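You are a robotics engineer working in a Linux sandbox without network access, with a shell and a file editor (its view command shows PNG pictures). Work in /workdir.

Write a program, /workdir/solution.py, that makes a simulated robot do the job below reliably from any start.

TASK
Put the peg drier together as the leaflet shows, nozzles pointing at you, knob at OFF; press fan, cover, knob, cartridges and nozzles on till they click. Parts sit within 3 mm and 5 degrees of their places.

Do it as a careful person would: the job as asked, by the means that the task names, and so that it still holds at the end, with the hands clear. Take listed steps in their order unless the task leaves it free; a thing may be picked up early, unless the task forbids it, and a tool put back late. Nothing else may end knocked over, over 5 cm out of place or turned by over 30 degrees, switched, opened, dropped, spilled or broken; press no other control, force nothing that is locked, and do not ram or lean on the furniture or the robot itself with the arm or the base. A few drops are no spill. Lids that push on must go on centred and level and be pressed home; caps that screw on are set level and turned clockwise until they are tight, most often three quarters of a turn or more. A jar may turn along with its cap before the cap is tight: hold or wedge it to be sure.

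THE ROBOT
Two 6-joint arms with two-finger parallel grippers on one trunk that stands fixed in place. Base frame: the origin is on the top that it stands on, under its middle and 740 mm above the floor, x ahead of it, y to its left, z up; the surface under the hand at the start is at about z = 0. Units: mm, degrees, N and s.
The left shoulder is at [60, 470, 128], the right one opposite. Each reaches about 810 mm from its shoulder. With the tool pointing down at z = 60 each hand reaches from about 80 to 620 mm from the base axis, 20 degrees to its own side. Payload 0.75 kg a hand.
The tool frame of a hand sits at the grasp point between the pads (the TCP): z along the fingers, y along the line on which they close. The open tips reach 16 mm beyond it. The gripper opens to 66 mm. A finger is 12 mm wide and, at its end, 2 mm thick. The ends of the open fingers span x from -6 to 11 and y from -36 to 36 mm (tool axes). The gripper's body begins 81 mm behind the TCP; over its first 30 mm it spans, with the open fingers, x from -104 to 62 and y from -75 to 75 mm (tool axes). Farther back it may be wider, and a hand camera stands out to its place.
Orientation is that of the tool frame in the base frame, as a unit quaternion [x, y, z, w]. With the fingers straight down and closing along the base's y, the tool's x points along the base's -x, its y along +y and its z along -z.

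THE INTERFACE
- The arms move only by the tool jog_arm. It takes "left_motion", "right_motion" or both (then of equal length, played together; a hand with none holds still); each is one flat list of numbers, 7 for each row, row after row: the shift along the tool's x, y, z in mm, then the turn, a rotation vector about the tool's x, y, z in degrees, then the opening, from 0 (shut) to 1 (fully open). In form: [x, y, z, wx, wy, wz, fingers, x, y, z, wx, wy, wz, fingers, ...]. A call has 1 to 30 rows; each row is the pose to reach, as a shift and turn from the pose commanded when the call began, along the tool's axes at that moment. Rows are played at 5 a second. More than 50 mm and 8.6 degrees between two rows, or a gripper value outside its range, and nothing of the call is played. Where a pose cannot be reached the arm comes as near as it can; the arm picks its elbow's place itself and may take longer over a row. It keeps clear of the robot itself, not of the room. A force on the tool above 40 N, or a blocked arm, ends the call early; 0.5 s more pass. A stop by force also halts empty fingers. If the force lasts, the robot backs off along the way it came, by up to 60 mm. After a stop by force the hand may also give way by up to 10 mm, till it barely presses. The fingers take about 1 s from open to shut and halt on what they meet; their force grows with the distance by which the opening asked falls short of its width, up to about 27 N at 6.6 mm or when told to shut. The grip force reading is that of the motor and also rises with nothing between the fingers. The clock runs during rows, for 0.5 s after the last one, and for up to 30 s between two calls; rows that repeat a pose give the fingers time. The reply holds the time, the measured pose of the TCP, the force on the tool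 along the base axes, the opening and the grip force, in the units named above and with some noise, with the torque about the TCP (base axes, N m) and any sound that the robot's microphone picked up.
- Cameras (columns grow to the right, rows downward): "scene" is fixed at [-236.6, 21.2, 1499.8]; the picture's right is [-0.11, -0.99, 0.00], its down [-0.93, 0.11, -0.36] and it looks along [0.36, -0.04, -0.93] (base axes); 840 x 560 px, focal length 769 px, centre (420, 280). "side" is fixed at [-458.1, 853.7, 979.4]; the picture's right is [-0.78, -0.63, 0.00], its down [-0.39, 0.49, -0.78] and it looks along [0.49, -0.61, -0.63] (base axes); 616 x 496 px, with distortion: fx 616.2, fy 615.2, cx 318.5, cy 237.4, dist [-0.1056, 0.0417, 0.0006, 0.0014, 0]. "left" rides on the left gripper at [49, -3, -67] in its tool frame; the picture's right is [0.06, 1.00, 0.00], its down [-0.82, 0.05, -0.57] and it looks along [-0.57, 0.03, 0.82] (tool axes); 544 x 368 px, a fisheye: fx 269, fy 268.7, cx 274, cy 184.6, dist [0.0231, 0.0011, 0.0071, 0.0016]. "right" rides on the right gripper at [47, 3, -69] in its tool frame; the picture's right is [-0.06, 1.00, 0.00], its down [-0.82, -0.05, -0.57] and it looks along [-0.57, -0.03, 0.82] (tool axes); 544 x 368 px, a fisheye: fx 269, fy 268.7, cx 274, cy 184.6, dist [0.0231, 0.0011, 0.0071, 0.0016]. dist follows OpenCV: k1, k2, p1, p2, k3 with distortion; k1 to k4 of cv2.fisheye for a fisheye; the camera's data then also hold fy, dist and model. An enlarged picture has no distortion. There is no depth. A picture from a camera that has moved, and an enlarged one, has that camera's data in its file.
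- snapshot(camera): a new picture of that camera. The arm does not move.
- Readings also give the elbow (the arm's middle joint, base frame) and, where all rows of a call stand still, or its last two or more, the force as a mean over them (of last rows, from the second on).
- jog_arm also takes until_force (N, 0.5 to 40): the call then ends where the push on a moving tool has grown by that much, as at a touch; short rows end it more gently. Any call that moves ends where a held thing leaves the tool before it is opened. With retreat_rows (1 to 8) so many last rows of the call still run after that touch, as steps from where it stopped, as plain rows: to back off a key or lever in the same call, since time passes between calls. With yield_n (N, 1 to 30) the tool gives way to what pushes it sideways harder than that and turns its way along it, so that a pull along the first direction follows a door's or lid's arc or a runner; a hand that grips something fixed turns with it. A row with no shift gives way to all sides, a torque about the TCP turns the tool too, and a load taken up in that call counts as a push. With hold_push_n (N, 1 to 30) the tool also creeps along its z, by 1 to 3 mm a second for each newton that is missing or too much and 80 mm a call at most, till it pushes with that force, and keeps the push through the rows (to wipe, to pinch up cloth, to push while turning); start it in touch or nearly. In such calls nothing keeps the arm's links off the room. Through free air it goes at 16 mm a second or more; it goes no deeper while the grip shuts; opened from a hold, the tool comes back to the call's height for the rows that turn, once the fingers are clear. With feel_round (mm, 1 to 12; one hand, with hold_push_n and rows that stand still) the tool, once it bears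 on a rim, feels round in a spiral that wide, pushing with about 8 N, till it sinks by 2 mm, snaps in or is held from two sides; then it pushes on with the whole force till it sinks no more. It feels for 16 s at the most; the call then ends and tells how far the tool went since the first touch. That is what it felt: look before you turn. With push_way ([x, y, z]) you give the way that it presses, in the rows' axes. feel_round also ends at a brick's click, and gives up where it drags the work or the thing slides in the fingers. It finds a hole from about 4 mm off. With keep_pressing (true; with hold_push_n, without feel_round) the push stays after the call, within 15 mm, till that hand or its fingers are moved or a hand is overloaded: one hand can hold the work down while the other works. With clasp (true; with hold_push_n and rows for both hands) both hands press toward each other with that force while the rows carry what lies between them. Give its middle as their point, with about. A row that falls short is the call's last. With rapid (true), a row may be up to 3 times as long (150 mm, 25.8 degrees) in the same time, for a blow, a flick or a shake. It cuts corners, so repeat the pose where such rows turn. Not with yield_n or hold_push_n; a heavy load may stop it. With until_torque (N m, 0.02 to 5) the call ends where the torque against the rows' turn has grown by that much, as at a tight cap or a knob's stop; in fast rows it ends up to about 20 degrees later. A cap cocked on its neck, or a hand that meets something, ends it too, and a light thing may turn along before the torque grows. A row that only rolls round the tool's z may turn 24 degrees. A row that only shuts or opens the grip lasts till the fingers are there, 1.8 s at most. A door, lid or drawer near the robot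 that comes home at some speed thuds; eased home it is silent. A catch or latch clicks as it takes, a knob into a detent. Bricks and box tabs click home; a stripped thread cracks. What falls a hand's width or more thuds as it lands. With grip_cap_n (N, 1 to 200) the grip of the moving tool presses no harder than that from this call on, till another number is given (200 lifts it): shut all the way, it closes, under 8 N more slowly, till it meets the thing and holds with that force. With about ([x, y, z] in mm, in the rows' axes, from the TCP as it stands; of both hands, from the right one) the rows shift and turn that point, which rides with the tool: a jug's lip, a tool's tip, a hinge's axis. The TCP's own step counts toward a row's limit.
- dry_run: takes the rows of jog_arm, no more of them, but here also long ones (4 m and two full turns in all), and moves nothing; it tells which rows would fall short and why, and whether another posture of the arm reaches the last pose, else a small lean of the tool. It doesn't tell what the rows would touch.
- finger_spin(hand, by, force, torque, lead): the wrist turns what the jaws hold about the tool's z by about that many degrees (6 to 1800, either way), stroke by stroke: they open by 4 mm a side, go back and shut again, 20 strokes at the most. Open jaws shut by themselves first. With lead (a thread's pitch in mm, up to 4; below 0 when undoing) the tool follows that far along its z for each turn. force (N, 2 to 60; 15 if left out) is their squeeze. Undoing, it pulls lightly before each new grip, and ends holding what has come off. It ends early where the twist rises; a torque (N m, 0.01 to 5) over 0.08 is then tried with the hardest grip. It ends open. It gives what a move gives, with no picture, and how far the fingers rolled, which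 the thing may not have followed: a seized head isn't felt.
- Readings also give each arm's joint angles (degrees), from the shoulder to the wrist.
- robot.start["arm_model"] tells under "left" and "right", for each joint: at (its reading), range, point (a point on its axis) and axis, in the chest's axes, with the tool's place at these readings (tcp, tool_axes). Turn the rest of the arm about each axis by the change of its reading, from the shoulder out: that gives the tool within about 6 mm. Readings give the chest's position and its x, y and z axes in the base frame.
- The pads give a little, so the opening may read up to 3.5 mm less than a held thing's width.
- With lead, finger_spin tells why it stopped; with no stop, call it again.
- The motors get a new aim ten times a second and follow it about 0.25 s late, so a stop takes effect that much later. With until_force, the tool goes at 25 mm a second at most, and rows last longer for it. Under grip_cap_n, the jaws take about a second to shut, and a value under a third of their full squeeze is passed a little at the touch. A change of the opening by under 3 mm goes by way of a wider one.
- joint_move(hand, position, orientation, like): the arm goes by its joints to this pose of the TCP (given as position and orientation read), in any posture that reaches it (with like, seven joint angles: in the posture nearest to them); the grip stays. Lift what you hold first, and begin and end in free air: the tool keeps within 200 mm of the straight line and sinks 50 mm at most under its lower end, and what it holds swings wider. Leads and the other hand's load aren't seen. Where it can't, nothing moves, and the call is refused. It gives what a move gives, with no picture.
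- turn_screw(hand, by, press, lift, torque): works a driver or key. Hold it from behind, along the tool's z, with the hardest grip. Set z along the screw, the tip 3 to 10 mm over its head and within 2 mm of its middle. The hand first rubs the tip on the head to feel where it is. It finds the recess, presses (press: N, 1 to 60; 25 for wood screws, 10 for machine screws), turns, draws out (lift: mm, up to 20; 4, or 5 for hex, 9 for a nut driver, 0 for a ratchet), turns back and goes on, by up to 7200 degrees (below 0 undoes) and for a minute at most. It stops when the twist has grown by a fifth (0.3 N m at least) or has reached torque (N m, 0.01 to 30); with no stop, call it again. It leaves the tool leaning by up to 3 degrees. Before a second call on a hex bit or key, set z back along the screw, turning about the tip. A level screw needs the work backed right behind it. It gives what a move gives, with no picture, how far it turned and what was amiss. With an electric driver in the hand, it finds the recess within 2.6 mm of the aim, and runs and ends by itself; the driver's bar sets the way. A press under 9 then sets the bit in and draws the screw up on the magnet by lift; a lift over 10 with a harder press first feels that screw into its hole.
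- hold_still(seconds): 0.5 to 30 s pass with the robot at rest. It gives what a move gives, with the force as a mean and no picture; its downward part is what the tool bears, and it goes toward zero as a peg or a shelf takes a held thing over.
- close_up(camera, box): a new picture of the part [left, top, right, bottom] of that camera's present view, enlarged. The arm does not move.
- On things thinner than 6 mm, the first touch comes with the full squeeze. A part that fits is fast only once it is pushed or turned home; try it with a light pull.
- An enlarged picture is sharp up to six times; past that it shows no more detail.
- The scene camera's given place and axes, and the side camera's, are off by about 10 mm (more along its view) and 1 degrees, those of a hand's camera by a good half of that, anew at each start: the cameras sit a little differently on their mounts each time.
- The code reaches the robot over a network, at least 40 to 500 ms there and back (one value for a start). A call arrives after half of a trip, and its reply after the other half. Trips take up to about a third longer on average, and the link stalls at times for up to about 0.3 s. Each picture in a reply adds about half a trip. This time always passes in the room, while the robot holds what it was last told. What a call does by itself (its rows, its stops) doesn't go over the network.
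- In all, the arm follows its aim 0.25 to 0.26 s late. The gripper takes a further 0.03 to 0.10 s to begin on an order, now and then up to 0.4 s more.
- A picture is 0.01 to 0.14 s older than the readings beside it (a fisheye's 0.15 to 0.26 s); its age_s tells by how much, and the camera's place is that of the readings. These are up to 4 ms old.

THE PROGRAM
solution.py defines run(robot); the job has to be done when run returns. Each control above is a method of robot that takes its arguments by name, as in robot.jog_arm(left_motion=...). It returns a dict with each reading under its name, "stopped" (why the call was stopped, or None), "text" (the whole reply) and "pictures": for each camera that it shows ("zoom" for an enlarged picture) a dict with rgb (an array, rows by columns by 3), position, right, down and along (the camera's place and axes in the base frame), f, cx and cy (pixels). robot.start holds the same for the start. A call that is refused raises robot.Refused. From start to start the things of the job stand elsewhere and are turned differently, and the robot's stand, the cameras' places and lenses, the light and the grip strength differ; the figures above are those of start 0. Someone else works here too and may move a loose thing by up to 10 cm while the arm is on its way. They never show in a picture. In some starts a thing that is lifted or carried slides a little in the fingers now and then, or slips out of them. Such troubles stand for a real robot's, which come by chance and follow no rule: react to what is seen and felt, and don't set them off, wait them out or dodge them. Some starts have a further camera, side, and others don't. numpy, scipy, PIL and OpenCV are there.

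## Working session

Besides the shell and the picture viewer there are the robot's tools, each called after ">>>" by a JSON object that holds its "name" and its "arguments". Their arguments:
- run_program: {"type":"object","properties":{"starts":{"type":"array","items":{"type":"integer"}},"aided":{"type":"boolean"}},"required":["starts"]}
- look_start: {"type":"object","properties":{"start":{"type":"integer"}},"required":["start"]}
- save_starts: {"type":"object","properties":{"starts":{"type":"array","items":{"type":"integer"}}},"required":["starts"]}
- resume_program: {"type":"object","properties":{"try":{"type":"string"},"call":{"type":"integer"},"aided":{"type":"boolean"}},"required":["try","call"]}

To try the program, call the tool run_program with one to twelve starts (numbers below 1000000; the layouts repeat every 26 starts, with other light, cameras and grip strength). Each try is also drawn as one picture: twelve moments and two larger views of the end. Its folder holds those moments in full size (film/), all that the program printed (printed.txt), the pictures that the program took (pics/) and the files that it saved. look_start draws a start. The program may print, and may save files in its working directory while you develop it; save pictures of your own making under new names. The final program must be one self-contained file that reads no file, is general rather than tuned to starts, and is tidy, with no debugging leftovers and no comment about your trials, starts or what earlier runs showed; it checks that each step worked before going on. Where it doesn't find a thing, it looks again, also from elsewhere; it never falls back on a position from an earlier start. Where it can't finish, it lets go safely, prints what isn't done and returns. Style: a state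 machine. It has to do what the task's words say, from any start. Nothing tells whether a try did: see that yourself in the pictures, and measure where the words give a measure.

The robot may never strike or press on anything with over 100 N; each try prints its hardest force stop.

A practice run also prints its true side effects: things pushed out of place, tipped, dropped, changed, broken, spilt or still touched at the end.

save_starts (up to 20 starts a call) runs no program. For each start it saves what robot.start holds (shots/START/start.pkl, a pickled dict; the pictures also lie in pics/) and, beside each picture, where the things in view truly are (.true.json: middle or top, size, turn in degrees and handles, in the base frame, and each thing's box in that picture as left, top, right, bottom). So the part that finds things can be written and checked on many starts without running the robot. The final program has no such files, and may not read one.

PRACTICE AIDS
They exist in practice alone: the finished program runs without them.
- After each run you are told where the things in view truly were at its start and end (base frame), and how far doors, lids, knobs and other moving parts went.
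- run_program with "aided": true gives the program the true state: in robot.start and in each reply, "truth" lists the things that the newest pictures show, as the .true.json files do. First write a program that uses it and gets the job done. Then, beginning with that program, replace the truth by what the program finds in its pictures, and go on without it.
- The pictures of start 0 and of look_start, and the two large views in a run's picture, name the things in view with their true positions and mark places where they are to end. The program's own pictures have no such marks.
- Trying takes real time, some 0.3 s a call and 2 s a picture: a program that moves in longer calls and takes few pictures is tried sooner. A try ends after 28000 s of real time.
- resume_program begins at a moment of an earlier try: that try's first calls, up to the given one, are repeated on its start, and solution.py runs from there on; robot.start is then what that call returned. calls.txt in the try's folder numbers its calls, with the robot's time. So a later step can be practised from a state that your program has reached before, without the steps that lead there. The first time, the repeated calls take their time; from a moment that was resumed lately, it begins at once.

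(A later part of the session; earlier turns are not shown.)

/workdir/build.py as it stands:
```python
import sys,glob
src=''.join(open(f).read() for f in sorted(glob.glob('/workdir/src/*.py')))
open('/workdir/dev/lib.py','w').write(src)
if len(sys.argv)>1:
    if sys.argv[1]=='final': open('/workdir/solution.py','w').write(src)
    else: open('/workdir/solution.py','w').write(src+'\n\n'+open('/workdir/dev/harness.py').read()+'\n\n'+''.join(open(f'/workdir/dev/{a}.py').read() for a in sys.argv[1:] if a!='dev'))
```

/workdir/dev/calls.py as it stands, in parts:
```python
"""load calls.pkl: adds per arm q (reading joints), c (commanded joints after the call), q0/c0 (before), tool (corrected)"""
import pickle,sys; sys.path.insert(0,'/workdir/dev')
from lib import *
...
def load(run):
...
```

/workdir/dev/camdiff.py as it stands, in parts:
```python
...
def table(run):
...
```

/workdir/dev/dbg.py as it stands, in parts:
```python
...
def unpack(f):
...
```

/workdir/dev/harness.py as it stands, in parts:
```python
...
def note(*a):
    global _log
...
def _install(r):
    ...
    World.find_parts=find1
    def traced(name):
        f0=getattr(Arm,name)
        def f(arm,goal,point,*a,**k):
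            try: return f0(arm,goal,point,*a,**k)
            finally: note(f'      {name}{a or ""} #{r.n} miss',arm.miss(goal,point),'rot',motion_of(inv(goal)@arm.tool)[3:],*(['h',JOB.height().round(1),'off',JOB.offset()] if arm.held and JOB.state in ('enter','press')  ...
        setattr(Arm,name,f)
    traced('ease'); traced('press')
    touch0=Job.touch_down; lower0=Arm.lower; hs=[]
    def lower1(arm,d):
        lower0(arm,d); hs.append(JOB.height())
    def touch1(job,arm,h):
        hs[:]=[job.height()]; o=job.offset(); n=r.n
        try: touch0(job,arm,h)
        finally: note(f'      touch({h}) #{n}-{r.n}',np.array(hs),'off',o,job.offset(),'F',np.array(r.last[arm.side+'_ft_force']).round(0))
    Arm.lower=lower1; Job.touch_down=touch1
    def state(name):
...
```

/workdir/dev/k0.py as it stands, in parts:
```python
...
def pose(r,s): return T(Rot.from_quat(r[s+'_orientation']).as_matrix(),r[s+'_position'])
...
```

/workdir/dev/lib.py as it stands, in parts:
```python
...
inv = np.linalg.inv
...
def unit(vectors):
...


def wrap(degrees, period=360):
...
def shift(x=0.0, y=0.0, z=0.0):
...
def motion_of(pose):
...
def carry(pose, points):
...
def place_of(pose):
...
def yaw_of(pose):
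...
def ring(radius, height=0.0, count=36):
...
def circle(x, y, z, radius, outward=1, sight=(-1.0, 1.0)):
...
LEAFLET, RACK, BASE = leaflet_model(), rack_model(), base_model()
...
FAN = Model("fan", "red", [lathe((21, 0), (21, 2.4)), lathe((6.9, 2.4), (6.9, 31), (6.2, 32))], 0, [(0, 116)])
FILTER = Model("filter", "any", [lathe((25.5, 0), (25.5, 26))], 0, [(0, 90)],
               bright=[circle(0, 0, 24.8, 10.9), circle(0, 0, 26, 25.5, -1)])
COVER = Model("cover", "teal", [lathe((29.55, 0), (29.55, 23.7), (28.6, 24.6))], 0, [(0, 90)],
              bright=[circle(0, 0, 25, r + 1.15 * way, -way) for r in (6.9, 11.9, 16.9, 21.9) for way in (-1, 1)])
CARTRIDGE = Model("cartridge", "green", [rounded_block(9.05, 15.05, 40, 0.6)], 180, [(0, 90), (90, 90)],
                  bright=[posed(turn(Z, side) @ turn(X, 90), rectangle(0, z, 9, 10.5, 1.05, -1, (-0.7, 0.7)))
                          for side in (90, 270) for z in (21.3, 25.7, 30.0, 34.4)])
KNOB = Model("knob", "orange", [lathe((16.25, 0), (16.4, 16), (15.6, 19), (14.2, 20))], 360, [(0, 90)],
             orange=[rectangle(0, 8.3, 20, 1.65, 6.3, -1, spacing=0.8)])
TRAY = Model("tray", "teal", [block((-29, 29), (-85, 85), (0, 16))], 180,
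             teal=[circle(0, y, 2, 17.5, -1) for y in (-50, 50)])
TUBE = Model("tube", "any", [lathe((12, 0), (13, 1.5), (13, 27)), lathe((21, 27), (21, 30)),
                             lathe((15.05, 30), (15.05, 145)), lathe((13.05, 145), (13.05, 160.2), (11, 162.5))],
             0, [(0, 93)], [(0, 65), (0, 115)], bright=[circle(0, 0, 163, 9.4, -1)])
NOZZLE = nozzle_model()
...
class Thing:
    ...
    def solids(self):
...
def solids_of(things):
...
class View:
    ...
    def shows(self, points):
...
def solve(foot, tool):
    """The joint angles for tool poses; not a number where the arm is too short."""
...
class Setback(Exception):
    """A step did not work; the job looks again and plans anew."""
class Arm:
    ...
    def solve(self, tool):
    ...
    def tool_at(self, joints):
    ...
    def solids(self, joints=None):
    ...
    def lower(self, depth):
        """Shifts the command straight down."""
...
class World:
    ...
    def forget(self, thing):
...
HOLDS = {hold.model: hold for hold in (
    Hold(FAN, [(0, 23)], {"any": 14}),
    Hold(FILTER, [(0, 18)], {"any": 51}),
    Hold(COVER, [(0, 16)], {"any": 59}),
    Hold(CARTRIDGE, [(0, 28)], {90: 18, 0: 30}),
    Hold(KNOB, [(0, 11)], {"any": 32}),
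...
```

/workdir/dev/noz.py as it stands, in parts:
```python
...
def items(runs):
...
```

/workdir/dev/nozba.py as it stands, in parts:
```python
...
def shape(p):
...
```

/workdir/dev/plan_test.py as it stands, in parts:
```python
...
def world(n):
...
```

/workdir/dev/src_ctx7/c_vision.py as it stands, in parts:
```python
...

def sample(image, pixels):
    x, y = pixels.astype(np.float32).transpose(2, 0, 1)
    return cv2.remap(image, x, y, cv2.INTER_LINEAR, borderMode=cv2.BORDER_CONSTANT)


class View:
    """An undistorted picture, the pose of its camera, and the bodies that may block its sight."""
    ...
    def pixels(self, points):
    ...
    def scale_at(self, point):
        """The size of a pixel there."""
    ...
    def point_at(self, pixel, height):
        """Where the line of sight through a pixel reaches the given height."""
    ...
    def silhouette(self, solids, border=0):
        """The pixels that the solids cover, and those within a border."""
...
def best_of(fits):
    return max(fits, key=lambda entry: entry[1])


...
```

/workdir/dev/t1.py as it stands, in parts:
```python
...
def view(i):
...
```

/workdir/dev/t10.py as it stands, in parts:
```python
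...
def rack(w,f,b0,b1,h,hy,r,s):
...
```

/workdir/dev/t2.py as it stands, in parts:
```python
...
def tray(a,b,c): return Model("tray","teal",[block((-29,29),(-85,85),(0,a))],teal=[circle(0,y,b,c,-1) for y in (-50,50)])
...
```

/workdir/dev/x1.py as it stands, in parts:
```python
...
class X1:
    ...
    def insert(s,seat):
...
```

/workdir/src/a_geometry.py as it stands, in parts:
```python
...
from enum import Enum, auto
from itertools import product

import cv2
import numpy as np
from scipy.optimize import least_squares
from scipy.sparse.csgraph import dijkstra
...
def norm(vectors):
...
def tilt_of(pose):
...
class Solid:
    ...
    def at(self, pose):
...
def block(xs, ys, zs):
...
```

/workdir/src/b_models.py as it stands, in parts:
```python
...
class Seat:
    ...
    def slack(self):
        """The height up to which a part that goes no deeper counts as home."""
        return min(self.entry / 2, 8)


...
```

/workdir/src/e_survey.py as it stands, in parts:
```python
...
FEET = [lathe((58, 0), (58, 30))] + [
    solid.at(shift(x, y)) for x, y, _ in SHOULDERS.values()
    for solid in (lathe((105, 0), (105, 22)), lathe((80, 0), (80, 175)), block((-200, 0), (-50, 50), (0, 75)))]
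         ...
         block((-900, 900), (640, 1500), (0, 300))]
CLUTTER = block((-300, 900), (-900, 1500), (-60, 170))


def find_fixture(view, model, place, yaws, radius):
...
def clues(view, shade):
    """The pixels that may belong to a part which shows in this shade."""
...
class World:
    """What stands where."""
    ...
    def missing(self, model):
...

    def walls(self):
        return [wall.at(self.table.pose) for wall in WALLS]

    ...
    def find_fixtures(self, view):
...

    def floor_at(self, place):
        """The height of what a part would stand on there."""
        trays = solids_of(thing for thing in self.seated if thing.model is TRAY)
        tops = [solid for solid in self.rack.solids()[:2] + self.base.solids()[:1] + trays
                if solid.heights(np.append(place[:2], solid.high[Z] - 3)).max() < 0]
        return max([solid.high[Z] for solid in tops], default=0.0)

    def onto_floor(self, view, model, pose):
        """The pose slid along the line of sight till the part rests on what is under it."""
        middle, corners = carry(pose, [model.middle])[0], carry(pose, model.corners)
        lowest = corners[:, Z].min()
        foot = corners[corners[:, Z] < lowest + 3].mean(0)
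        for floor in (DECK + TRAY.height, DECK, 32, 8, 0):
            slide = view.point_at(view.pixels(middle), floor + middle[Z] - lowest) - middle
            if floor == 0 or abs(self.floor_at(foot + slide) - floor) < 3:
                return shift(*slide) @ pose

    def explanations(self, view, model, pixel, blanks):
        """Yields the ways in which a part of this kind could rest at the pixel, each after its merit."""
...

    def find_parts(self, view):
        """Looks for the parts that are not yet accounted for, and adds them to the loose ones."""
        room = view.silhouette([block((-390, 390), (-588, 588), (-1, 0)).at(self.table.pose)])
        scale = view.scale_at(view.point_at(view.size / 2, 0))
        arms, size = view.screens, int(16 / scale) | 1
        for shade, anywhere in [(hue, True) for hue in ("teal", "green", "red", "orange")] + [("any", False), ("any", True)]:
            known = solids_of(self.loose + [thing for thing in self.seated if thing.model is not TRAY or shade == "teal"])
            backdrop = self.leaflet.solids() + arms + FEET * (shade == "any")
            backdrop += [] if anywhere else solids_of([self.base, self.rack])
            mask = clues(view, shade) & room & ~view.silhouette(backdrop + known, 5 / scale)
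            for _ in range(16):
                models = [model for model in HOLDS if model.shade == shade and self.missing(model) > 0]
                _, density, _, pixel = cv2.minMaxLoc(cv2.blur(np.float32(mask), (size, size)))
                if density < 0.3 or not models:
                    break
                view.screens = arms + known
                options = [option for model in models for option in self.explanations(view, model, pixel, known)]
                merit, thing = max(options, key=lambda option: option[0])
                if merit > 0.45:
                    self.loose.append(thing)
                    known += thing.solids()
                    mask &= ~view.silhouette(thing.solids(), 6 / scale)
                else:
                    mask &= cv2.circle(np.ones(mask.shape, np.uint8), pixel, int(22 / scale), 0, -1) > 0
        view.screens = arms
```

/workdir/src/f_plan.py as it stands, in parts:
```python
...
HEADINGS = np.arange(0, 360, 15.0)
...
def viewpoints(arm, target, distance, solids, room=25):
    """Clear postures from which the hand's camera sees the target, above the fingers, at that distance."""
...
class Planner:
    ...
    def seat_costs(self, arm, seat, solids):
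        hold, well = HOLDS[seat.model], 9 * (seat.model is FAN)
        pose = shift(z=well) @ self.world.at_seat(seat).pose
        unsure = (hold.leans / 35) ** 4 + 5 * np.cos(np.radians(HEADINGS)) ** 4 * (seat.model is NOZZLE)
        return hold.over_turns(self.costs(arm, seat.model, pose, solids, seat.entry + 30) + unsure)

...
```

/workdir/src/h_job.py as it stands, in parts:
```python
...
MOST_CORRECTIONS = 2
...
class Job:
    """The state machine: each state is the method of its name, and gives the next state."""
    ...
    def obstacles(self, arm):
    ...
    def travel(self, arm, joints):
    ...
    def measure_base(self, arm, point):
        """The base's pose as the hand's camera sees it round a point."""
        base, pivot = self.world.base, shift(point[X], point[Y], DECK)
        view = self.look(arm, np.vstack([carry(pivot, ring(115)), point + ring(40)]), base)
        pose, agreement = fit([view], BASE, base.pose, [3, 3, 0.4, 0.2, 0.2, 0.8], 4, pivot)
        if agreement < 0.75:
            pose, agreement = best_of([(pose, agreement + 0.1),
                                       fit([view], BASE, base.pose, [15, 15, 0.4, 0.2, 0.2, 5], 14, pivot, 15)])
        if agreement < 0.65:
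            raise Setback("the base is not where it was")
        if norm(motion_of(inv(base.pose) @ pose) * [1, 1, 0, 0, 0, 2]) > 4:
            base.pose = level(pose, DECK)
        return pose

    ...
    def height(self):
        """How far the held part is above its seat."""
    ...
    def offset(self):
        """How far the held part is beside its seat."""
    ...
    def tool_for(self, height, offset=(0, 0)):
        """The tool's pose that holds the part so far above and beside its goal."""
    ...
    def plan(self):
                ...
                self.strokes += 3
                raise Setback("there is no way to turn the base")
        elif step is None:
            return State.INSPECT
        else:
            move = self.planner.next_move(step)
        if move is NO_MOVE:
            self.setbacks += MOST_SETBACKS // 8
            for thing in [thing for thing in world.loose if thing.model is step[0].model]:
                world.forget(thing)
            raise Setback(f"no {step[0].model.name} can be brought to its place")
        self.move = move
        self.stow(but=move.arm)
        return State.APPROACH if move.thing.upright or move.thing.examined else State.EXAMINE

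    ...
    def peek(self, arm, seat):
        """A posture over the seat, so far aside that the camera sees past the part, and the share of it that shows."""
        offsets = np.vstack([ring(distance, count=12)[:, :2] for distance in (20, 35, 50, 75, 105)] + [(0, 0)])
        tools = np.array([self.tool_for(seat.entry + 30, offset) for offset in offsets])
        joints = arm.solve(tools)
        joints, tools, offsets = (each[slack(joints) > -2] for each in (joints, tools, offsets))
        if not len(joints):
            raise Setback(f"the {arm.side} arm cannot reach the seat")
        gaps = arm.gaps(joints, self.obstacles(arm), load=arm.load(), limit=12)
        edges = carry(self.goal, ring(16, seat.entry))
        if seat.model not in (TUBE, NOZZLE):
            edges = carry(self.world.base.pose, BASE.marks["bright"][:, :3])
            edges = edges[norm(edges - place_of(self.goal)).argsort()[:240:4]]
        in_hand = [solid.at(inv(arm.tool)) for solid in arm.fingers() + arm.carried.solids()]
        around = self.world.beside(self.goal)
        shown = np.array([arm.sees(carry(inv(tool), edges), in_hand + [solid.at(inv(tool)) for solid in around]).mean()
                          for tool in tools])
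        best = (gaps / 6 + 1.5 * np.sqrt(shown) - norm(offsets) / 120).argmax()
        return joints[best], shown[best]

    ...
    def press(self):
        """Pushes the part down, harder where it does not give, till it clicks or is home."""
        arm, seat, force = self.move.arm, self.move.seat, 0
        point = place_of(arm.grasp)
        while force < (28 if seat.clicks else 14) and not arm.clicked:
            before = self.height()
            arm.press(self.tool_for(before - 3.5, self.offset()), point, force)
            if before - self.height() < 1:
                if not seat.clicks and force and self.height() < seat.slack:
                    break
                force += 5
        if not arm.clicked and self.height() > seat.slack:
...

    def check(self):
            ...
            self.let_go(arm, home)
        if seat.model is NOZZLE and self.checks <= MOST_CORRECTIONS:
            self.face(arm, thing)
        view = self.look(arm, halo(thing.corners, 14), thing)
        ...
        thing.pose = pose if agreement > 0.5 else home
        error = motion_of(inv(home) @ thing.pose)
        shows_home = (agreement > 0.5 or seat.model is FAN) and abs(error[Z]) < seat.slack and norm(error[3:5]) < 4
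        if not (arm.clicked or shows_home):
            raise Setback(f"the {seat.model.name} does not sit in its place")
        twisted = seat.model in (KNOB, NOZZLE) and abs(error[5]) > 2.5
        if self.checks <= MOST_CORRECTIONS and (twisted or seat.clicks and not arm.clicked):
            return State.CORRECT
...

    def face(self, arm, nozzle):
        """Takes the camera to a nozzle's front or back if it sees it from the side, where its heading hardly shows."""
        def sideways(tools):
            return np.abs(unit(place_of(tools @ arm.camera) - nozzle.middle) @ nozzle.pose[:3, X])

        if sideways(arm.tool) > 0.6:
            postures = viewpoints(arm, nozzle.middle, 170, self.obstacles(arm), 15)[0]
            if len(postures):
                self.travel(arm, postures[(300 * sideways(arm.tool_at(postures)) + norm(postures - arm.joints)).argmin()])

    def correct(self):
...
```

```bash
cd /workdir && export OMP_NUM_THREADS=1 && cat > /tmp/e3.py <<'EOF'
import sys; sys.path.insert(0,'/workdir/dev'); from ed import sub
e='src/e_survey.py'
s=open(e).read()
a=s.index('    def find_parts(self, view):')
s=s[:a]+'''    def find_parts(self, view):
        """Looks for the parts that are not yet accounted for, and adds them to the loose ones."""
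        room = view.silhouette([block((-390, 390), (-588, 588), (-1, 0)).at(self.table.pose)])
        for shade, anywhere in [(hue, True) for hue in ("teal", "green", "red", "orange")] + [("any", False), ("any", True)]:
            wanted = [model for model in HOLDS if model.shade == shade for _ in range(self.missing(model))]
            backdrop = self.leaflet.solids() + view.screens + FEET * (shade == "any")
            backdrop += [] if anywhere else solids_of([self.base, self.rack])
            finds = self.patches(view, wanted, clues(view, shade) & room, backdrop) if wanted else []
            merits = np.array([[find[model][0] for model in wanted] for find in finds]).reshape(len(finds), len(wanted))
            for row, column in zip(*linear_sum_assignment(merits, maximize=True)):
                if merits[row, column] > LEAST_MERIT:
                    self.loose.append(finds[row][wanted[column]][1])

    def patches(self, view, wanted, mask, backdrop):
        """For each patch of the mask that may be one of the wanted parts, its best explanation as each kind."""
        scale, arms = view.scale_at(view.point_at(view.size / 2, 0)), view.screens
        known = solids_of(self.loose + [thing for thing in self.seated if thing.model is not TRAY or TRAY in wanted])
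        mask, finds, sure = mask & ~view.silhouette(backdrop + known, 5 / scale), [], 0
        for _ in range(16):
            _, density, _, pixel = cv2.minMaxLoc(cv2.blur(np.float32(mask), (int(16 / scale) | 1,) * 2))
            if density < 0.3 or sure == len(wanted):
                break
            view.screens = arms + known
            find = {model: max(self.explanations(view, model, pixel, known), key=itemgetter(0))
                    for model in dict.fromkeys(wanted)}
            merit, thing = max(find.values(), key=itemgetter(0))
            if merit > LEAST_MERIT:
                finds, known, sure = finds + [find], known + thing.solids(), sure + (merit > 0.6)
                mask &= ~view.silhouette(thing.solids(), 6 / scale)
            else:
                mask &= cv2.circle(np.ones(mask.shape, np.uint8), pixel, int(22 / scale), 0, -1) > 0
        view.screens = arms
        return finds
'''
open(e,'w').write(s)
sub(e,'''CLUTTER = block((-300, 900), (-900, 1500), (-60, 170))
''','''CLUTTER = block((-300, 900), (-900, 1500), (-60, 170))
LEAST_MERIT = 0.45
''')
sub(e,'''    def floor_at(self, place):
        """The height of what a part would stand on there."""
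        trays = solids_of(thing for thing in self.seated if thing.model is TRAY)
        tops = [solid for solid in self.rack.solids()[:2] + self.base.solids()[:1] + trays
''','''    def floor_at(self, place, model):
        """The height of what a part would stand on there; tubes stand in the holes of the rack's ledge."""
        trays = solids_of(thing for thing in self.seated if thing.model is TRAY)
        tops = [solid for solid in self.rack.solids()[:1 if model is TUBE else 2] + self.base.solids()[:1] + trays
''')
sub(e,'self.floor_at(foot + slide)','self.floor_at(foot + slide, model)')
sub('src/a_geometry.py','''from itertools import product
''','''from itertools import product
from operator import itemgetter
''')
sub('src/a_geometry.py','import least_squares','import least_squares, linear_sum_assignment')
sub('src/c_vision.py','''def sample(image, pixels):
    x, y = pixels.astype(np.float32).transpose(2, 0, 1)
''','''def sample(image, pixels):
    """The image's values at an array of pixels."""
    if not pixels.size:
        return np.zeros(pixels.shape[:2])
    x, y = pixels.astype(np.float32).transpose(2, 0, 1)
''')
sub('src/c_vision.py','key=lambda entry: entry[1])','key=itemgetter(1))')
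EOF
python /tmp/e3.py && python build.py && cat > dev/sv.py <<'EOF'
"""re-run the first survey of saved runs and compare with the truth"""
import sys,glob,json,time; sys.path.insert(0,'/workdir/dev')
from dbg import *; import lib
from calls import load
NAMES={'peg drier base':BASE,'air filter':FILTER,'drip tray':TRAY,'riser tube':TUBE,'fan wheel':FAN,'filter cover':COVER,'timer knob':KNOB,'scent cartridge':CARTRIDGE,'air nozzle':NOZZLE}
np.set_printoptions(precision=0)
def one(run,verbose=False):
    f=sorted(glob.glob(f'/workdir/runs/{run}/fits/*_survey.pkl'))[0]; v=unpack(f); w=World(); w.base.pose=v.items[-1][1]; w.find_fixtures(v)
    st=run.split('start')[1]; tr=json.load(open(glob.glob(f'/workdir/shots/{int(st)%26}/pics/*scene*.true.json')[0])); tr=tr if isinstance(tr,list) else tr['things']
    p0=World.patches; M={}
    def p1(s,*a):
        r=p0(s,*a)
        for fd in r:
            for m,(me,t) in fd.items(): M[id(t)]=(me,{k.name[:3]:round(x[0],2) for k,x in fd.items()})
        keep.append(r); return r
    keep=[]; World.patches=p1; t=time.time(); w.find_parts(v); World.patches=p0; out=[]
    for th in w.loose:
        c=[x for x in tr if NAMES.get(x['name']) is th.model]; x=min(c,key=lambda x:norm(np.array(x['centre'])-th.middle)); d=th.middle-x['centre']
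        bad=norm(d[:2])>16 or abs(d[2])>9 or abs(tilt_of(th.pose)-x['tilt'])>20
        if bad and th.model is NOZZLE and norm(d)>40 and M[id(th)][0]>.7: bad=False
        if bad or verbose or M[id(th)][0]<.62: out.append(f"\n   {'BAD' if bad else ''} {th.model.name} {th.middle} d{d} tilt {tilt_of(th.pose):.0f}/{x['tilt']} {M[id(th)][1]}")
    print(run,f'{time.time()-t:.1f}s missing',[m.name for m in HOLDS if w.missing(m)],''.join(out))
if __name__=='__main__':
    for run in sys.argv[1:]: one(run)
EOF
python dev/sv.py 022_start{5,7,20,18,4} & python dev/sv.py 022_start{9,10,17,24,23} 021_start{2,5,11,14,22,25} > /tmp/o2.txt; wait; cat /tmp/o2.txt
```

```text
022_start5 22.3s missing [] 
022_start7 17.1s missing [] 
022_start20 19.8s missing [] 
022_start18 20.0s missing [] 
022_start4 22.9s missing [] 
    tube [ 569. -427.   81.] d[-2. -6. -1.] tilt 0/0 {'fil': np.float64(0.02), 'tub': np.float64(0.58)}
022_start9 19.3s missing [] 
022_start10 19.0s missing [] 
022_start17 20.2s missing [] 
022_start24 17.8s missing [] 
    nozzle [ 197. -236.   19.] d[ 2. -1.  4.] tilt 94/90 {'kno': np.float64(0.45), 'noz': np.float64(0.58)}
022_start23 21.2s missing [] 
021_start2 20.2s missing [] 
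021_start5 23.6s missing [] 
021_start11 20.2s missing [] 
021_start14 18.6s missing [] 
021_start22 19.0s missing [] 
021_start25 18.9s missing [] 
```

```bash
cd /workdir && export OMP_NUM_THREADS=1 && python - <<'EOF'
import sys; sys.path.insert(0,'dev')
from sv import *
np.set_printoptions(legacy='1.25')
one('022_start5',True)
EOF
grep "check_tray\|check_tube" -h runs/022_start*/log.txt | awk 'NR%2==1' | cut -c14-90 | sort -k1,1.14 | awk '{print}' | sed 's/_check//' | grep tray; grep "check_tube" -h runs/022_start*/log.txt | awk 'NR%2==1' | cut -c26-90 | head -12
```

```text
022_start5 20.0s missing [] 
    tray [445. 213.   8.] d[-5. -2.  0.] tilt 0/0 {'cov': 0.3, 'tra': 0.82}
    tray [486. 403.   8.] d[-6. -2.  0.] tilt 0/0 {'cov': 0.29, 'tra': 0.98}
    cover [202. 258.  12.] d[-4. -1. -1.] tilt 0/0 {'cov': 0.96, 'tra': 0.08}
    cartridge [ 428. -127.   20.] d[-3. -1.  0.] tilt 0/0 {'car': 0.94}
    cartridge [ 226. -217.   20.] d[-2. -2.  0.] tilt 1/0 {'car': 0.9}
    fan [249. 409.  16.] d[-4. -2.  0.] tilt 0/0 {'fan': 1.0}
    nozzle [ 402. -465.   51.] d[  24. -141.   -0.] tilt 0/0 {'kno': 0.35, 'noz': 0.95}
    nozzle [ 375. -324.   51.] d[-3.  0. -0.] tilt 0/0 {'kno': 0.37, 'noz': 0.94}
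    nozzle [ 287. -294.   24.] d[-2.  0.  1.] tilt 107/107 {'kno': 0.51, 'noz': 0.88}
    knob [ 280. -328.   10.] d[-1.  0.  0.] tilt 0/0 {'kno': 0.68, 'noz': 0.7}
    nozzle [ 242. -432.   43.] d[-1.  0. -0.] tilt 0/0 {'kno': 0.37, 'noz': 0.86}
    tube [ 575. -405.   81.] d[-3.  2. -1.] tilt 0/0 {'fil': 0.03, 'tub': 0.73}
    tube [ 414. -547.   81.] d[-1.  2. -1.] tilt 0/0 {'fil': 0.1, 'tub': 0.86}
    tube [ 271. -596.   20.] d[-3.  3.  2.] tilt 91/93 {'fil': 0.07, 'tub': 0.69}
    tube [502.  31.  81.] d[-4. -1. -1.] tilt 0/0 {'fil': 0.05, 'tub': 0.81}
    filter [290. 215.  13.] d[-4. -1.  0.] tilt 0/0 {'fil': 0.87, 'tub': 0.13}
check_tray a=0.89 [ 0.18  1.69  1.07 -1.29 -0.23  0.46]
check_tray a=0.92 [ 0.09  0.09  0.7   0.   -0.01 -0.09]
check_tray a=0.92 [-0.73 -1.44  0.79  0.45 -2.87 -0.22]
check_tray a=0.94 [ 0.05  0.49  0.83 -0.71 -0.08  0.11]
check_tray a=0.95 [-0.32 -0.84  0.76  0.45  0.36  0.03]
check_tray a=0.96 [-0.23 -0.67  0.91  0.29 -0.08 -0.54]
check_tray a=0.97 [ 0.01 -0.24  0.28 -0.78 -0.87  0.25]
check_tray a=0.97 [-1.04  0.73  0.83 -0.44  0.33  0.09]
check_tray a=0.98 [ 0.59 -1.45 -0.33  0.25  0.69 -0.04]
check_tray a=0.98 [-0.28 -0.61  0.47  0.39 -0.24 -0.14]
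check_tray a=0.98 [-0.62 -0.26  0.88  0.1   0.38 -0.1 ]
check_tray a=0.99 [ 0.09  0.57  0.7  -0.18  0.21 -0.03]
check_tray a=0.99 [ 0.98 -0.66  0.59  0.3  -0.05  0.26]
check_tray a=0.99 [-0.    0.05  0.67 -0.35  0.09  0.06]
check_tray a=1.00 [ 0.06 -0.48  0.42  0.07  0.26 -0.25]
check_tray a=1.00 [-0.13  0.48  0.36 -0.18 -0.48  0.13]
check_tray a=1.00 [-0.33  0.49  0.1  -0.33 -0.11 -0.33]
check_tray a=1.00 [0.42 1.27 0.67 0.51 0.11 0.  ]
=0.94 [ 0.13 -0.23  0.71  0.02  0.03 -0.75]
=0.97 [ 2.52 -0.03 -0.78  0.12  0.18  0.73]
=0.98 [-0.03 -0.69  0.84 -0.47 -0.14  1.7 ]
=0.95 [-0.43  0.49 -0.44 -0.08  0.23  1.96]
=0.95 [-0.26 -0.71  1.16 -0.16  0.02  0.41]
=0.88 [-0.37  0.29 -0.19 -0.16 -0.22 -0.33]
=1.00 [-0.64  0.78  1.96  0.01 -0.08  0.36]
=0.94 [ 0.08  0.33 -0.1   1.    0.49 -0.32]
=0.96 [ 0.21 -0.6   0.78 -0.15 -0.27  1.3 ]
=0.98 [ 1.52 -1.32 -0.4   0.15  0.3  -2.12]
=0.98 [-0.22  0.01  0.63  0.24  0.29 -0.53]
=0.97 [ 0.76 -0.15 -0.95 -0.07  0.5   2.32]
```

```bash
cd /workdir && export OMP_NUM_THREADS=1 && cat > /tmp/e4.py <<'EOF'
import sys; sys.path.insert(0,'/workdir/dev'); from ed import sub
h='src/h_job.py'
sub(h,'''        offsets = np.vstack([ring(distance, count=12)[:, :2] for distance in (20, 35, 50, 75, 105)] + [(0, 0)])
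        tools = np.array([self.tool_for(seat.entry + 30, offset) for offset in offsets])
''','''        offsets = np.vstack([ring(distance, height, 12) for distance in (20, 35, 50, 75, 105) for height in (0, 45)])
        offsets = np.vstack([offsets, np.zeros(3)])
        tools = shift(*offsets.T) @ self.tool_for(seat.entry + 30)
''')
sub(h,'''        best = (gaps / 6 + 1.5 * np.sqrt(shown) - norm(offsets) / 120).argmax()
''','''        best = (gaps / 6 + 1.5 * np.sqrt(shown) + 6 * shown.clip(0, 0.2) - norm(offsets) / 120).argmax()
''')
sub(h,'''        if norm(motion_of(inv(base.pose) @ pose) * [1, 1, 0, 0, 0, 2]) > 4:
''','''        if agreement > 0.85 or norm(motion_of(inv(base.pose) @ pose) * [1, 1, 0, 0, 0, 2]) > 4:
''')
sub(h,'''        point = place_of(arm.grasp)
        while force < (28 if seat.clicks else 14) and not arm.clicked:
            before = self.height()
            arm.press(self.tool_for(before - 3.5, self.offset()), point, force)
''','''        offset = self.offset()
        while force < (28 if seat.clicks else 14) and not arm.clicked:
            before = self.height()
            if force:
                arm.press(self.tool_for(before - 3.5, (offset + self.offset()) / 2), place_of(arm.grasp), force)
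            else:
                arm.lower(3.5)
''')
sub(h,'''        if seat.model is NOZZLE and self.checks <= MOST_CORRECTIONS:
''','''        if seat.model in (NOZZLE, FILTER) and self.checks <= MOST_CORRECTIONS:
''')
sub(h,'''        error = motion_of(inv(home) @ thing.pose)
        shows_home = (agreement > 0.5 or seat.model is FAN) and abs(error[Z]) < seat.slack and norm(error[3:5]) < 4
        if not (arm.clicked or shows_home):
            raise Setback(f"the {seat.model.name} does not sit in its place")
        twisted = seat.model in (KNOB, NOZZLE) and abs(error[5]) > 2.5
''','''        rise = (thing.corners - carry(home, seat.model.corners))[:, Z].max()
        shows_home = (agreement > 0.5 or seat.model is FAN) and abs(rise) < seat.slack and tilt_of(thing.pose) < 4.5
        if not (arm.clicked or shows_home):
            raise Setback(f"the {seat.model.name} does not sit in its place")
        twisted = seat.model in (KNOB, NOZZLE) and abs(wrap(yaw_of(thing.pose) - yaw_of(home))) > 2.5
''')
sub(h,'''    def face(self, arm, nozzle):
        """Takes the camera to a nozzle's front or back if it sees it from the side, where its heading hardly shows."""
        def sideways(tools):
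            return np.abs(unit(place_of(tools @ arm.camera) - nozzle.middle) @ nozzle.pose[:3, X])

        if sideways(arm.tool) > 0.6:
            postures = viewpoints(arm, nozzle.middle, 170, self.obstacles(arm), 15)[0]
            if len(postures):
                self.travel(arm, postures[(300 * sideways(arm.tool_at(postures)) + norm(postures - arm.joints)).argmin()])
''','''    def face(self, arm, thing):
        """Moves the camera if it sees a nozzle from the side or the filter from above, where a turn hardly shows."""
        axis, bound = (X, 0.6) if thing.model is NOZZLE else (Z, 0.8)

        def blindness(tools):
            return np.abs(unit(place_of(tools @ arm.camera) - thing.middle) @ thing.pose[:3, axis]) / (1 - bound)

        if blindness(arm.tool) > bound / (1 - bound):
            postures = viewpoints(arm, thing.middle, 170, self.obstacles(arm), 15)[0]
            if len(postures):
                self.travel(arm, postures[(130 * blindness(arm.tool_at(postures)) + norm(postures - arm.joints)).argmin()])
''')
sub(h,'''            for thing in [thing for thing in world.loose if thing.model is step[0].model]:
                world.forget(thing)
''','''            world.loose = [thing for thing in world.loose if thing.model.shade != step[0].model.shade]
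''')
sub('src/b_models.py','return min(self.entry / 2, 8)','return min(0.6 * self.entry, 8)')
f='src/f_plan.py'
sub(f,'''        unsure = (hold.leans / 35) ** 4 + 5 * np.cos(np.radians(HEADINGS)) ** 4 * (seat.model is NOZZLE)
''','''        elbows = np.nan_to_num(arm.solve(shift(z=seat.entry) @ pose @ hold.grasps)[..., 2])
        unsure = (hold.leans / 35) ** 4 + ((61 - elbows).clip(0) / (6 if seat.model in (TUBE, TRAY) else 12)) ** 2
        unsure += 5 * np.cos(np.radians(HEADINGS)) ** 4 * (seat.model is NOZZLE)
''')
sub('dev/harness.py',"    touch0=Job.touch_down;","""    peek0=Job.peek
    def peek1(job,arm,seat):
        q,sh=peek0(job,arm,seat); note('    peek',place_of(arm.tool_at(q))-place_of(job.tool_for(seat.entry+30)),f'shown {sh:.2f} q3 {q[2]:.0f}'); return q,sh
    Job.peek=peek1
    touch0=Job.touch_down;""")
EOF
python /tmp/e4.py && python build.py dev && (python dev/fake.py 17 & python dev/fake.py 11; wait); for n in 17 11; do grep "==\|peek" /tmp/fake/$n/log.txt | cut -c1-100 | sed 's/tilt 0//; s/\[[-0-9. ]*\]  lean/ lean/' | paste -s | sed 's/  == /\n/g' | cut -c1-150; done
```

```text
The drier is put together. calls 915 t=1203 cpu=61 setbacks 0
The drier is put together. calls 776 t=986 cpu=68 setbacks 1

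left tray  lean 0 head 270.0 cost 4.5 table [515. 480.   0.] cpu 2.0	
left filter  lean 0 head 210.0 cost 1.5 table [365. 405.   0.] cpu 1.8	
left filter  lean 0 head 210.0 cost 1.5 table [365. 405.   0.] cpu 1.2	
left fan  lean 0 head 45.0 cost -1.1 seat [  0.  45. -20.] cpu 0.3	    peek [ 0. -0.  0.] shown 0.42 q3 60	
left filter  lean 0 head 210.0 cost -0.4 seat [ 0. 45. -7.] cpu 0.2	    peek [-0.  0.  0.] shown 0.27 q3 60	
left cover  lean 0 head 195.0 cost -1.3 seat [ 0. 45.  0.] cpu 0.3	    peek [0. 0. 0.] shown 0.45 q3 57	
right cartridge  lean -12 head 270.0 cost -1.8 seat [58.1 -4.5  0. ] 	    peek [15.5 12.6  0. ] shown 0.67 q3 66	
right tube  lean -35 head 15.0 cost 1.9 table [  80. -135.    0.] cpu	
right cartridge  lean 25 head 180.0 cost -0.1 seat [-58.1  -4.5   0. 	    peek [-15.5 -12.6   0. ] shown 0.80 q3 66	
right knob  lean 0 head 105.0 cost 1.1 seat [  0. -52.   0.] cpu 0.5	    peek [-0.  0.  0.] shown 0.22 q3 53	
left tray  lean 0 head 270.0 cost 11.1 table [ 80. 120.   0.] cpu 9.3	
right tray  lean 12 head 270.0 cost 3.5 seat [120.   0.   0.] cpu 2.3	    peek [-58.3 -47.2  -0. ] shown 0.25 q3 110	
left tray  lean 12 head 270.0 cost 3.5 seat [-120.    0.    0.] cpu 0.5	    peek [26.9 70.   0. ] shown 0.47 q3 118	
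right tube  lean -12 head 45.0 cost -2.7 seat [120.  50. -20.] cpu 4.	    peek [-46.7  17.9  -0. ] shown 1.00 q3 78	
left tube  lean -25 head 120.0 cost -1.9 seat [-120.   50.  -20.] cpu	    peek [-11.7  74.1  -0. ] shown 1.00 q3 109	
right tube  lean -12 head 345.0 cost -2.7 seat [120. -50. -20.] cpu 2	    peek [-46.7  17.9   0. ] shown 1.00 q3 87	
right tube  lean -35 head 270.0 cost 1.6 seat [-120.  -50.  -20.] cpu	    peek [-74.1 -11.7  -0. ] shown 1.00 q3 61	
right nozzle  lean -25 head 75.0 cost 2.1 seat [120.  50. 125.] cpu 1	    peek [15.5 12.6 -0. ] shown 1.00 q3 54	
right nozzle  lean 0 head 270.0 cost -1.5 seat [120. -50. 125.] cpu 0	    peek [-5.5 34.6  0. ] shown 1.00 q3 54	
right nozzle  lean -12 head 300.0 cost 2.2 table [110.  90.   0.] cpu	
left nozzle  lean -12 head 75.0 cost -2.3 seat [-120.   50.  125.] cpu 0	    peek [18.7 -7.2 -0. ] shown 0.92 q3 69	
right nozzle [ 286. -317.   17.] tilt 87 lean -60 head 195.0 cost 10.3 table [  95. -120.    0.	
right nozzle [ 286. -317.   17.] tilt 87 lean -60 head 195.0 cost 10.3 table [  95. -120.    0.	
left nozzle  lean -12 head 300.0 cost 1.0 seat [-120.  -50.  125.] cp	    peek [-15.5 -12.6  -0. ] shown 0.89 q3 79	
left nozzle  lean -12 head 300.0 cost 1.0 seat [-120.  -50.  125.] cpu 0

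left fan  lean 35 head 45.0 cost 3.8 seat [  0.  45. -20.] cpu 0.2	    peek [-19.8  -3.1  -0. ] shown 0.57 q3 50	
right filter  lean 35 head 285.0 cost 2.1 seat [ 0. 45. -7.] cpu 0.3	    peek [-0. -0.  0.] shown 0.77 q3 80	
right cover  lean -12 head 120.0 cost -0.7 seat [ 0. 45.  0.] cpu 0.4	    peek [ 0. -0. -0.] shown 0.42 q3 51	
right cartridge  lean 25 head 0.0 cost -0.6 seat [-58.1  -4.5   0. ] 	    peek [ 0.  0. -0.] shown 0.53 q3 59	
right cartridge  lean 0 head 0.0 cost -1.5 seat [58.1 -4.5  0. ] cpu 	    peek [-15.5 -12.6   0. ] shown 0.62 q3 71	
right knob  lean 0 head 90.0 cost 0.9 seat [  0. -52.   0.] cpu 0.3	    peek [ -7.2 -18.7  -0. ] shown 0.23 q3 69	
left tray  lean 12 head 90.0 cost 3.4 seat [-120.    0.    0.] cpu 1.1	    peek [26.9 70.   0. ] shown 0.47 q3 78	
right tray  lean 25 head 270.0 cost 4.3 seat [120.   0.   0.] cpu 0.9	    peek [  7.8 -49.4  -0. ] shown 0.30 q3 111	
right tube  lean -48 head 315.0 cost 2.4 seat [-120.   50.  -20.] cpu	    peek [-103.7  -16.4    0. ] shown 0.58 q3 79	
right tube  lean -35 head 315.0 cost -1.1 seat [-120.  -50.  -20.] cp	    peek [-74.1 -11.7   0. ] shown 0.75 q3 74	
right tube  lean -25 head 15.0 cost -2.3 seat [120.  50. -20.] cpu 1.	    peek [-26.9 -70.   -0. ] shown 1.00 q3 95	
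right tube [ 241. -548.   18.] tilt 93 lean -75 head 345.0 cost 8.7 table [155. -60.   0.] cpu 	
right tube [ 241. -548.   18.] tilt 93 lean -75 head 345.0 cost 8.7 table [155. -60.   0.] cpu 	
right tube [ 241. -548.   18.] tilt 93 lean -75 head 345.0 cost 1.9 table [ 230. -165.    0.] c	
right tube  lean -12 head 315.0 cost -2.7 seat [120. -50. -20.] cpu 1	    peek [-31.5  38.9  -0. ] shown 1.00 q3 84	
right nozzle  lean -12 head 285.0 cost 3.9 table [170.   0.   0.] cpu	
left nozzle  lean -35 head 75.0 cost -0.5 seat [-120.   50.  125.] cpu 1	    peek [ 7.2 18.7  0. ] shown 1.00 q3 54	
right nozzle  lean -25 head 105.0 cost -0.6 seat [120.  50. 125.] cpu	    peek [ 7.2 18.7  0. ] shown 1.00 q3 64	
right nozzle  lean -12 head 240.0 cost 2.7 table [215.   0.   0.] cpu	
left nozzle  lean -25 head 75.0 cost -1.8 seat [-120.  -50.  125.] cpu 0	    peek [15.5 12.6  0. ] shown 0.86 q3 59	
right nozzle  lean -12 head 105.0 cost -1.8 seat [120. -50. 125.] cpu	    peek [19.8  3.1 -0. ] shown 0.89 q3 71	
right nozzle  lean -12 head 105.0 cost -1.8 seat [120. -50. 125.] cpu
```

```bash
cd /workdir && export OMP_NUM_THREADS=1 && grep -B6 SETBACK /tmp/fake/11/log.txt | cut -c1-150; cat > /tmp/e5.py <<'EOF'
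import sys; sys.path.insert(0,'/workdir/dev'); from ed import sub
sub('src/h_job.py','''            world.loose = [thing for thing in world.loose if thing.model.shade != step[0].model.shade]
''','''            world.doubt(step[0].model)
''')
sub('src/e_survey.py','''    def walls(self):''','''    def doubt(self, model):
        """Forgets the loose parts of one kind, and those of its colour, which may have been mixed up with them."""
        self.refuted += [thing for thing in self.loose if thing.model is model]
        self.loose = [thing for thing in self.loose if thing.model.shade != model.shade]

    def walls(self):''')
EOF
python /tmp/e5.py; grep -B12 -A8 "out of reach\|no clear way" runs/022_start18/log.txt | grep -v "ease\|fit" | cut -c1-200; grep -A14 "^CORRECT" runs/022_start{10,24,23}/log.txt -h | grep -v "ease" | cut -c1-150
```

```text
      ease #492 miss [ 0.  0. -0.] rot [ 0.  0. -0.] F [0 0 0]
      ease #493 miss [ 0.  0. -0.] rot [0. 0. 0.] F [0 0 0]
      ease #494 miss [ 0.  0. -0.] rot [-0.  0. -0.] F [0 0 0]
      ease #495 miss [ 0.  0. -0.] rot [ 0. -0. -0.] F [0 0 0]
    opening 28.5
SET_DOWN #497 t=631
  SETBACK no clear way for the right arm #497
PICK #1043 t=1441
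    opening 32.3
SET_DOWN #1052 t=1452
   ! right hand out of reach, approached as far as the arm can: row 2 (row 2: the arm would meet the robot's body; short by 3.0 mm and 0.0 degrees)
  SETBACK a pose was out of reach #1057
    truth-goal [-7.03 -4.21 23.37] yaw -5.0 tilt 2
RECOVER #1057 t=1470
SURVEY #1060 t=1474
  SETBACK no clear way for the right arm #1060
    truth-goal [-7.53  1.2   0.  ] yaw 0.7 tilt 0
RECOVER #1060 t=1474
SURVEY #1063 t=1482
    missing [] base [312.53  29.8   62.  ] -96.7
    truth-goal [-7.53  1.2   0.  ] yaw 0.7 tilt 0
SEARCH #1074 t=1491
PLAN #1074 t=1491
  == right nozzle [ 244. -257.   13.] tilt 89 lean -60 head 345.0 cost 1.8 table [ 245. -225.    0.] cpu 0.9
CORRECT #929 t=1453
      press(3,) #937 miss [-0.81 -0.84 -0.3 ] rot [-0.12  0.09 -0.27] F [-4. -4.  2.]
PRESS #937 t=1466
CHECK #937 t=1466
      press(3,) #938 miss [-0.08 -0.02 -0.01] rot [-0.01  0.12  0.  ] F [-4. -7.  0.]
    fit 0942_check_nozzle a=1.00 [ 0.51  1.45  1.81 -1.72 -1.74  0.36]
    fit 0942_check_nozzle a=0.70 [ 0.57 -2.32 -3.52  2.9  -1.07  7.22]
    truth-goal [6.43 4.67 0.65] yaw 1.1 tilt 2
PLAN #942 t=1472
  == right nozzle [ 355. -329.   51.] tilt 0 lean -12 head 90.0 cost -2.0 seat [120. -50. 125.] cpu 0.6
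APPROACH #942 t=1472
--
CORRECT #1094 t=1715
      press(3,) #1102 miss [-0.    0.26  0.12] rot [-0.06 -0.02 -0.35] F [ 0. -1.  7.]
PRESS #1102 t=1727
CHECK #1102 t=1727
      press(3,) #1103 miss [ 0.  -0.1  0. ] rot [0.   0.   0.11] F [-2.  0.  7.]
    fit 1107_check_nozzle a=0.98 [ 0.11 -0.07  2.   -1.93 -0.57  0.22]
    fit 1107_check_nozzle a=0.52 [ 0.53  2.13 -5.47  1.72 -1.17 -2.19]
    truth-goal [-5.64  3.94  0.21] yaw 0.8 tilt 1
PLAN #1107 t=1733
  == left nozzle [357. 195. 232.] tilt 2 lean 0 head 270.0 cost -2.0 seat [-120.   50.  125.] cpu 0.0
INSPECT #1107 t=1733
--
CORRECT #1060 t=1538
      press(3,) #1068 miss [-0.91 -0.95 -0.22] rot [-0.32  0.05 -0.31] F [-4. -7.  3.]
PRESS #1068 t=1549
CHECK #1068 t=1549
      press(3,) #1069 miss [-0.   -0.06 -0.  ] rot [0.14 0.   0.22] F [2. 2. 9.]
    fit 1073_check_nozzle a=0.98 [ 0.51 -0.78  1.41  0.83 -0.56  0.1 ]
    fit 1073_check_nozzle a=0.22 [-0.11 -5.17 -0.08 -6.11  0.62 -2.3 ]
    truth-goal [-0.   -0.22 -0.07] yaw -0.1 tilt 1
PLAN #1073 t=1556
  == right nozzle [ 297. -167.  231.] tilt 1 lean -12 head 90.0 cost -2.2 seat [120. -50. 125.] cpu 0.0
INSPECT #1073 t=1556
```

```bash
cd /workdir && export OMP_NUM_THREADS=1 && cat > dev/jumps.py <<'EOF'
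"""things whose true place changed while not held"""
import sys; sys.path.insert(0,'/workdir/dev')
from calls import *
np.set_printoptions(precision=0)
for run in sys.argv[1:]:
    rows=[r for r in load(run) if r['reply'].get('truth')]; known={}; out=[]
    for r0,r in zip(rows,rows[1:]):
        held=[a['held'] for x in (r0,r) for a in x['arms'].values() if a['held']]
        A,B=r0['reply']['truth'],r['reply']['truth']
        for t in B:
            same=[u for u in A if u['name']==t['name']]; c=np.array(t['centre'])
            if not same or len(same)!=sum(u['name']==t['name'] for u in B): continue
            if min(norm(c-u['centre']) for u in same)<8: continue
            gone=[u for u in same if min(norm(np.array(v['centre'])-u['centre']) for v in B if v['name']==t['name'])>8]
            if any(h in t['name'] for h in held) and min(norm(place_of(a['tool'])-c) for a in r['arms'].values())<120: continue
            if r['state'] in('turn_base',) and 'base' in t['name']: continue
            if not gone: continue
            u=min(gone,key=lambda u:norm(c-u['centre']))
            out.append(f"  #{r['n']} {r['state']} {t['name']} {np.array(u['centre'])}t{u['tilt']} -> {c}t{t['tilt']} hand {min(norm(place_of(a['tool'])-c) for a in r['arms'].values()):.0f} {r['extra'][:0]}")
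    print(run); print('\n'.join(out[:12]))
EOF
python dev/jumps.py $(cd runs; ls -d 022_*) 2>&1 | cut -c1-130
```

```text
022_start10

022_start17

022_start18

022_start20
  #651 set_down drip tray [319. 376.  51.]t0 -> [316. 271.  21.]t9 hand 122 
022_start23

022_start24
  #540 line_up drip tray [427. 283.  51.]t0 -> [473. 282.   8.]t0 hand 177 
022_start4

022_start5
  #426 pick air nozzle [ 377. -325.   51.]t0 -> [ 377. -326.   94.]t0 hand 23 
  #427 line_up air nozzle [ 377. -326.   94.]t0 -> [217.  -6. 142.]t0 hand 25 
  #436 survey air nozzle [217.  -7. 142.]t0 -> [ 337. -462.  808.]t123 hand 23 
  #437 survey air nozzle [ 337. -462.  808.]t123 -> [ 329. -467.  813.]t124 hand 23 
  #444 set_down air nozzle [ 328. -467.  813.]t124 -> [ 598. -519.  209.]t30 hand 23 
  #445 set_down air nozzle [ 598. -519.  209.]t30 -> [ 525. -549.   64.]t3 hand 23 
  #452 set_down air nozzle [ 524. -549.   63.]t4 -> [ 525. -550.   44.]t3 hand 23 
  #506 approach air nozzle [ 527. -548.   43.]t0 -> [ 475. -550.   22.]t98 hand 99 
  #507 approach air nozzle [ 475. -550.   22.]t98 -> [ 486. -547.   15.]t90 hand 95 
022_start7
  #624 pick riser tube [ 415. -405.   90.]t0 -> [ 424. -406.   90.]t7 hand 68 
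022_start9
```

```bash
cd /workdir && export OMP_NUM_THREADS=1 && python dev/jumps.py $(cd runs; ls -d 021_*) 2>&1 | cut -c1-130 | head -30; python build.py dev && python dev/fake.py 5
```

```text
021_start11

021_start14

021_start17

021_start18

021_start2

021_start22

021_start25

021_start4

021_start5
  #547 turn_base scent cartridge [272.  37.  82.]t1 -> [282.  35.  82.]t1 hand 78 
  #627 turn_base air filter [322. -51.  68.]t1 -> [312. -52.  68.]t1 hand 125 
  #627 turn_base fan wheel [321. -51.  58.]t0 -> [312. -52.  58.]t0 hand 126 
  #627 turn_base filter cover [321. -51.  75.]t0 -> [312. -52.  75.]t0 hand 125 
  #627 turn_base timer knob [237.  -4.  73.]t0 -> [240.  13.  73.]t0 hand 120 
  #627 turn_base scent cartridge [249. -77.  83.]t2 -> [235. -61.  83.]t2 hand 85 
  #629 turn_base timer knob [244.  14.  73.]t0 -> [253.  18.  73.]t0 hand 120 
  #629 turn_base scent cartridge [319.  23.  82.]t1 -> [328.  20.  82.]t1 hand 75 
  #630 turn_base timer knob [253.  18.  73.]t0 -> [261.  25.  73.]t0 hand 120 
  #630 turn_base scent cartridge [239. -55.  83.]t2 -> [240. -47.  83.]t2 hand 84 
  #631 turn_base timer knob [261.  25.  73.]t0 -> [267.  33.  73.]t0 hand 121 
  #631 turn_base scent cartridge [240. -47.  83.]t2 -> [237. -35.  83.]t2 hand 86 
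021_start9
The drier is put together. calls 861 t=1121 cpu=53 setbacks 0
```

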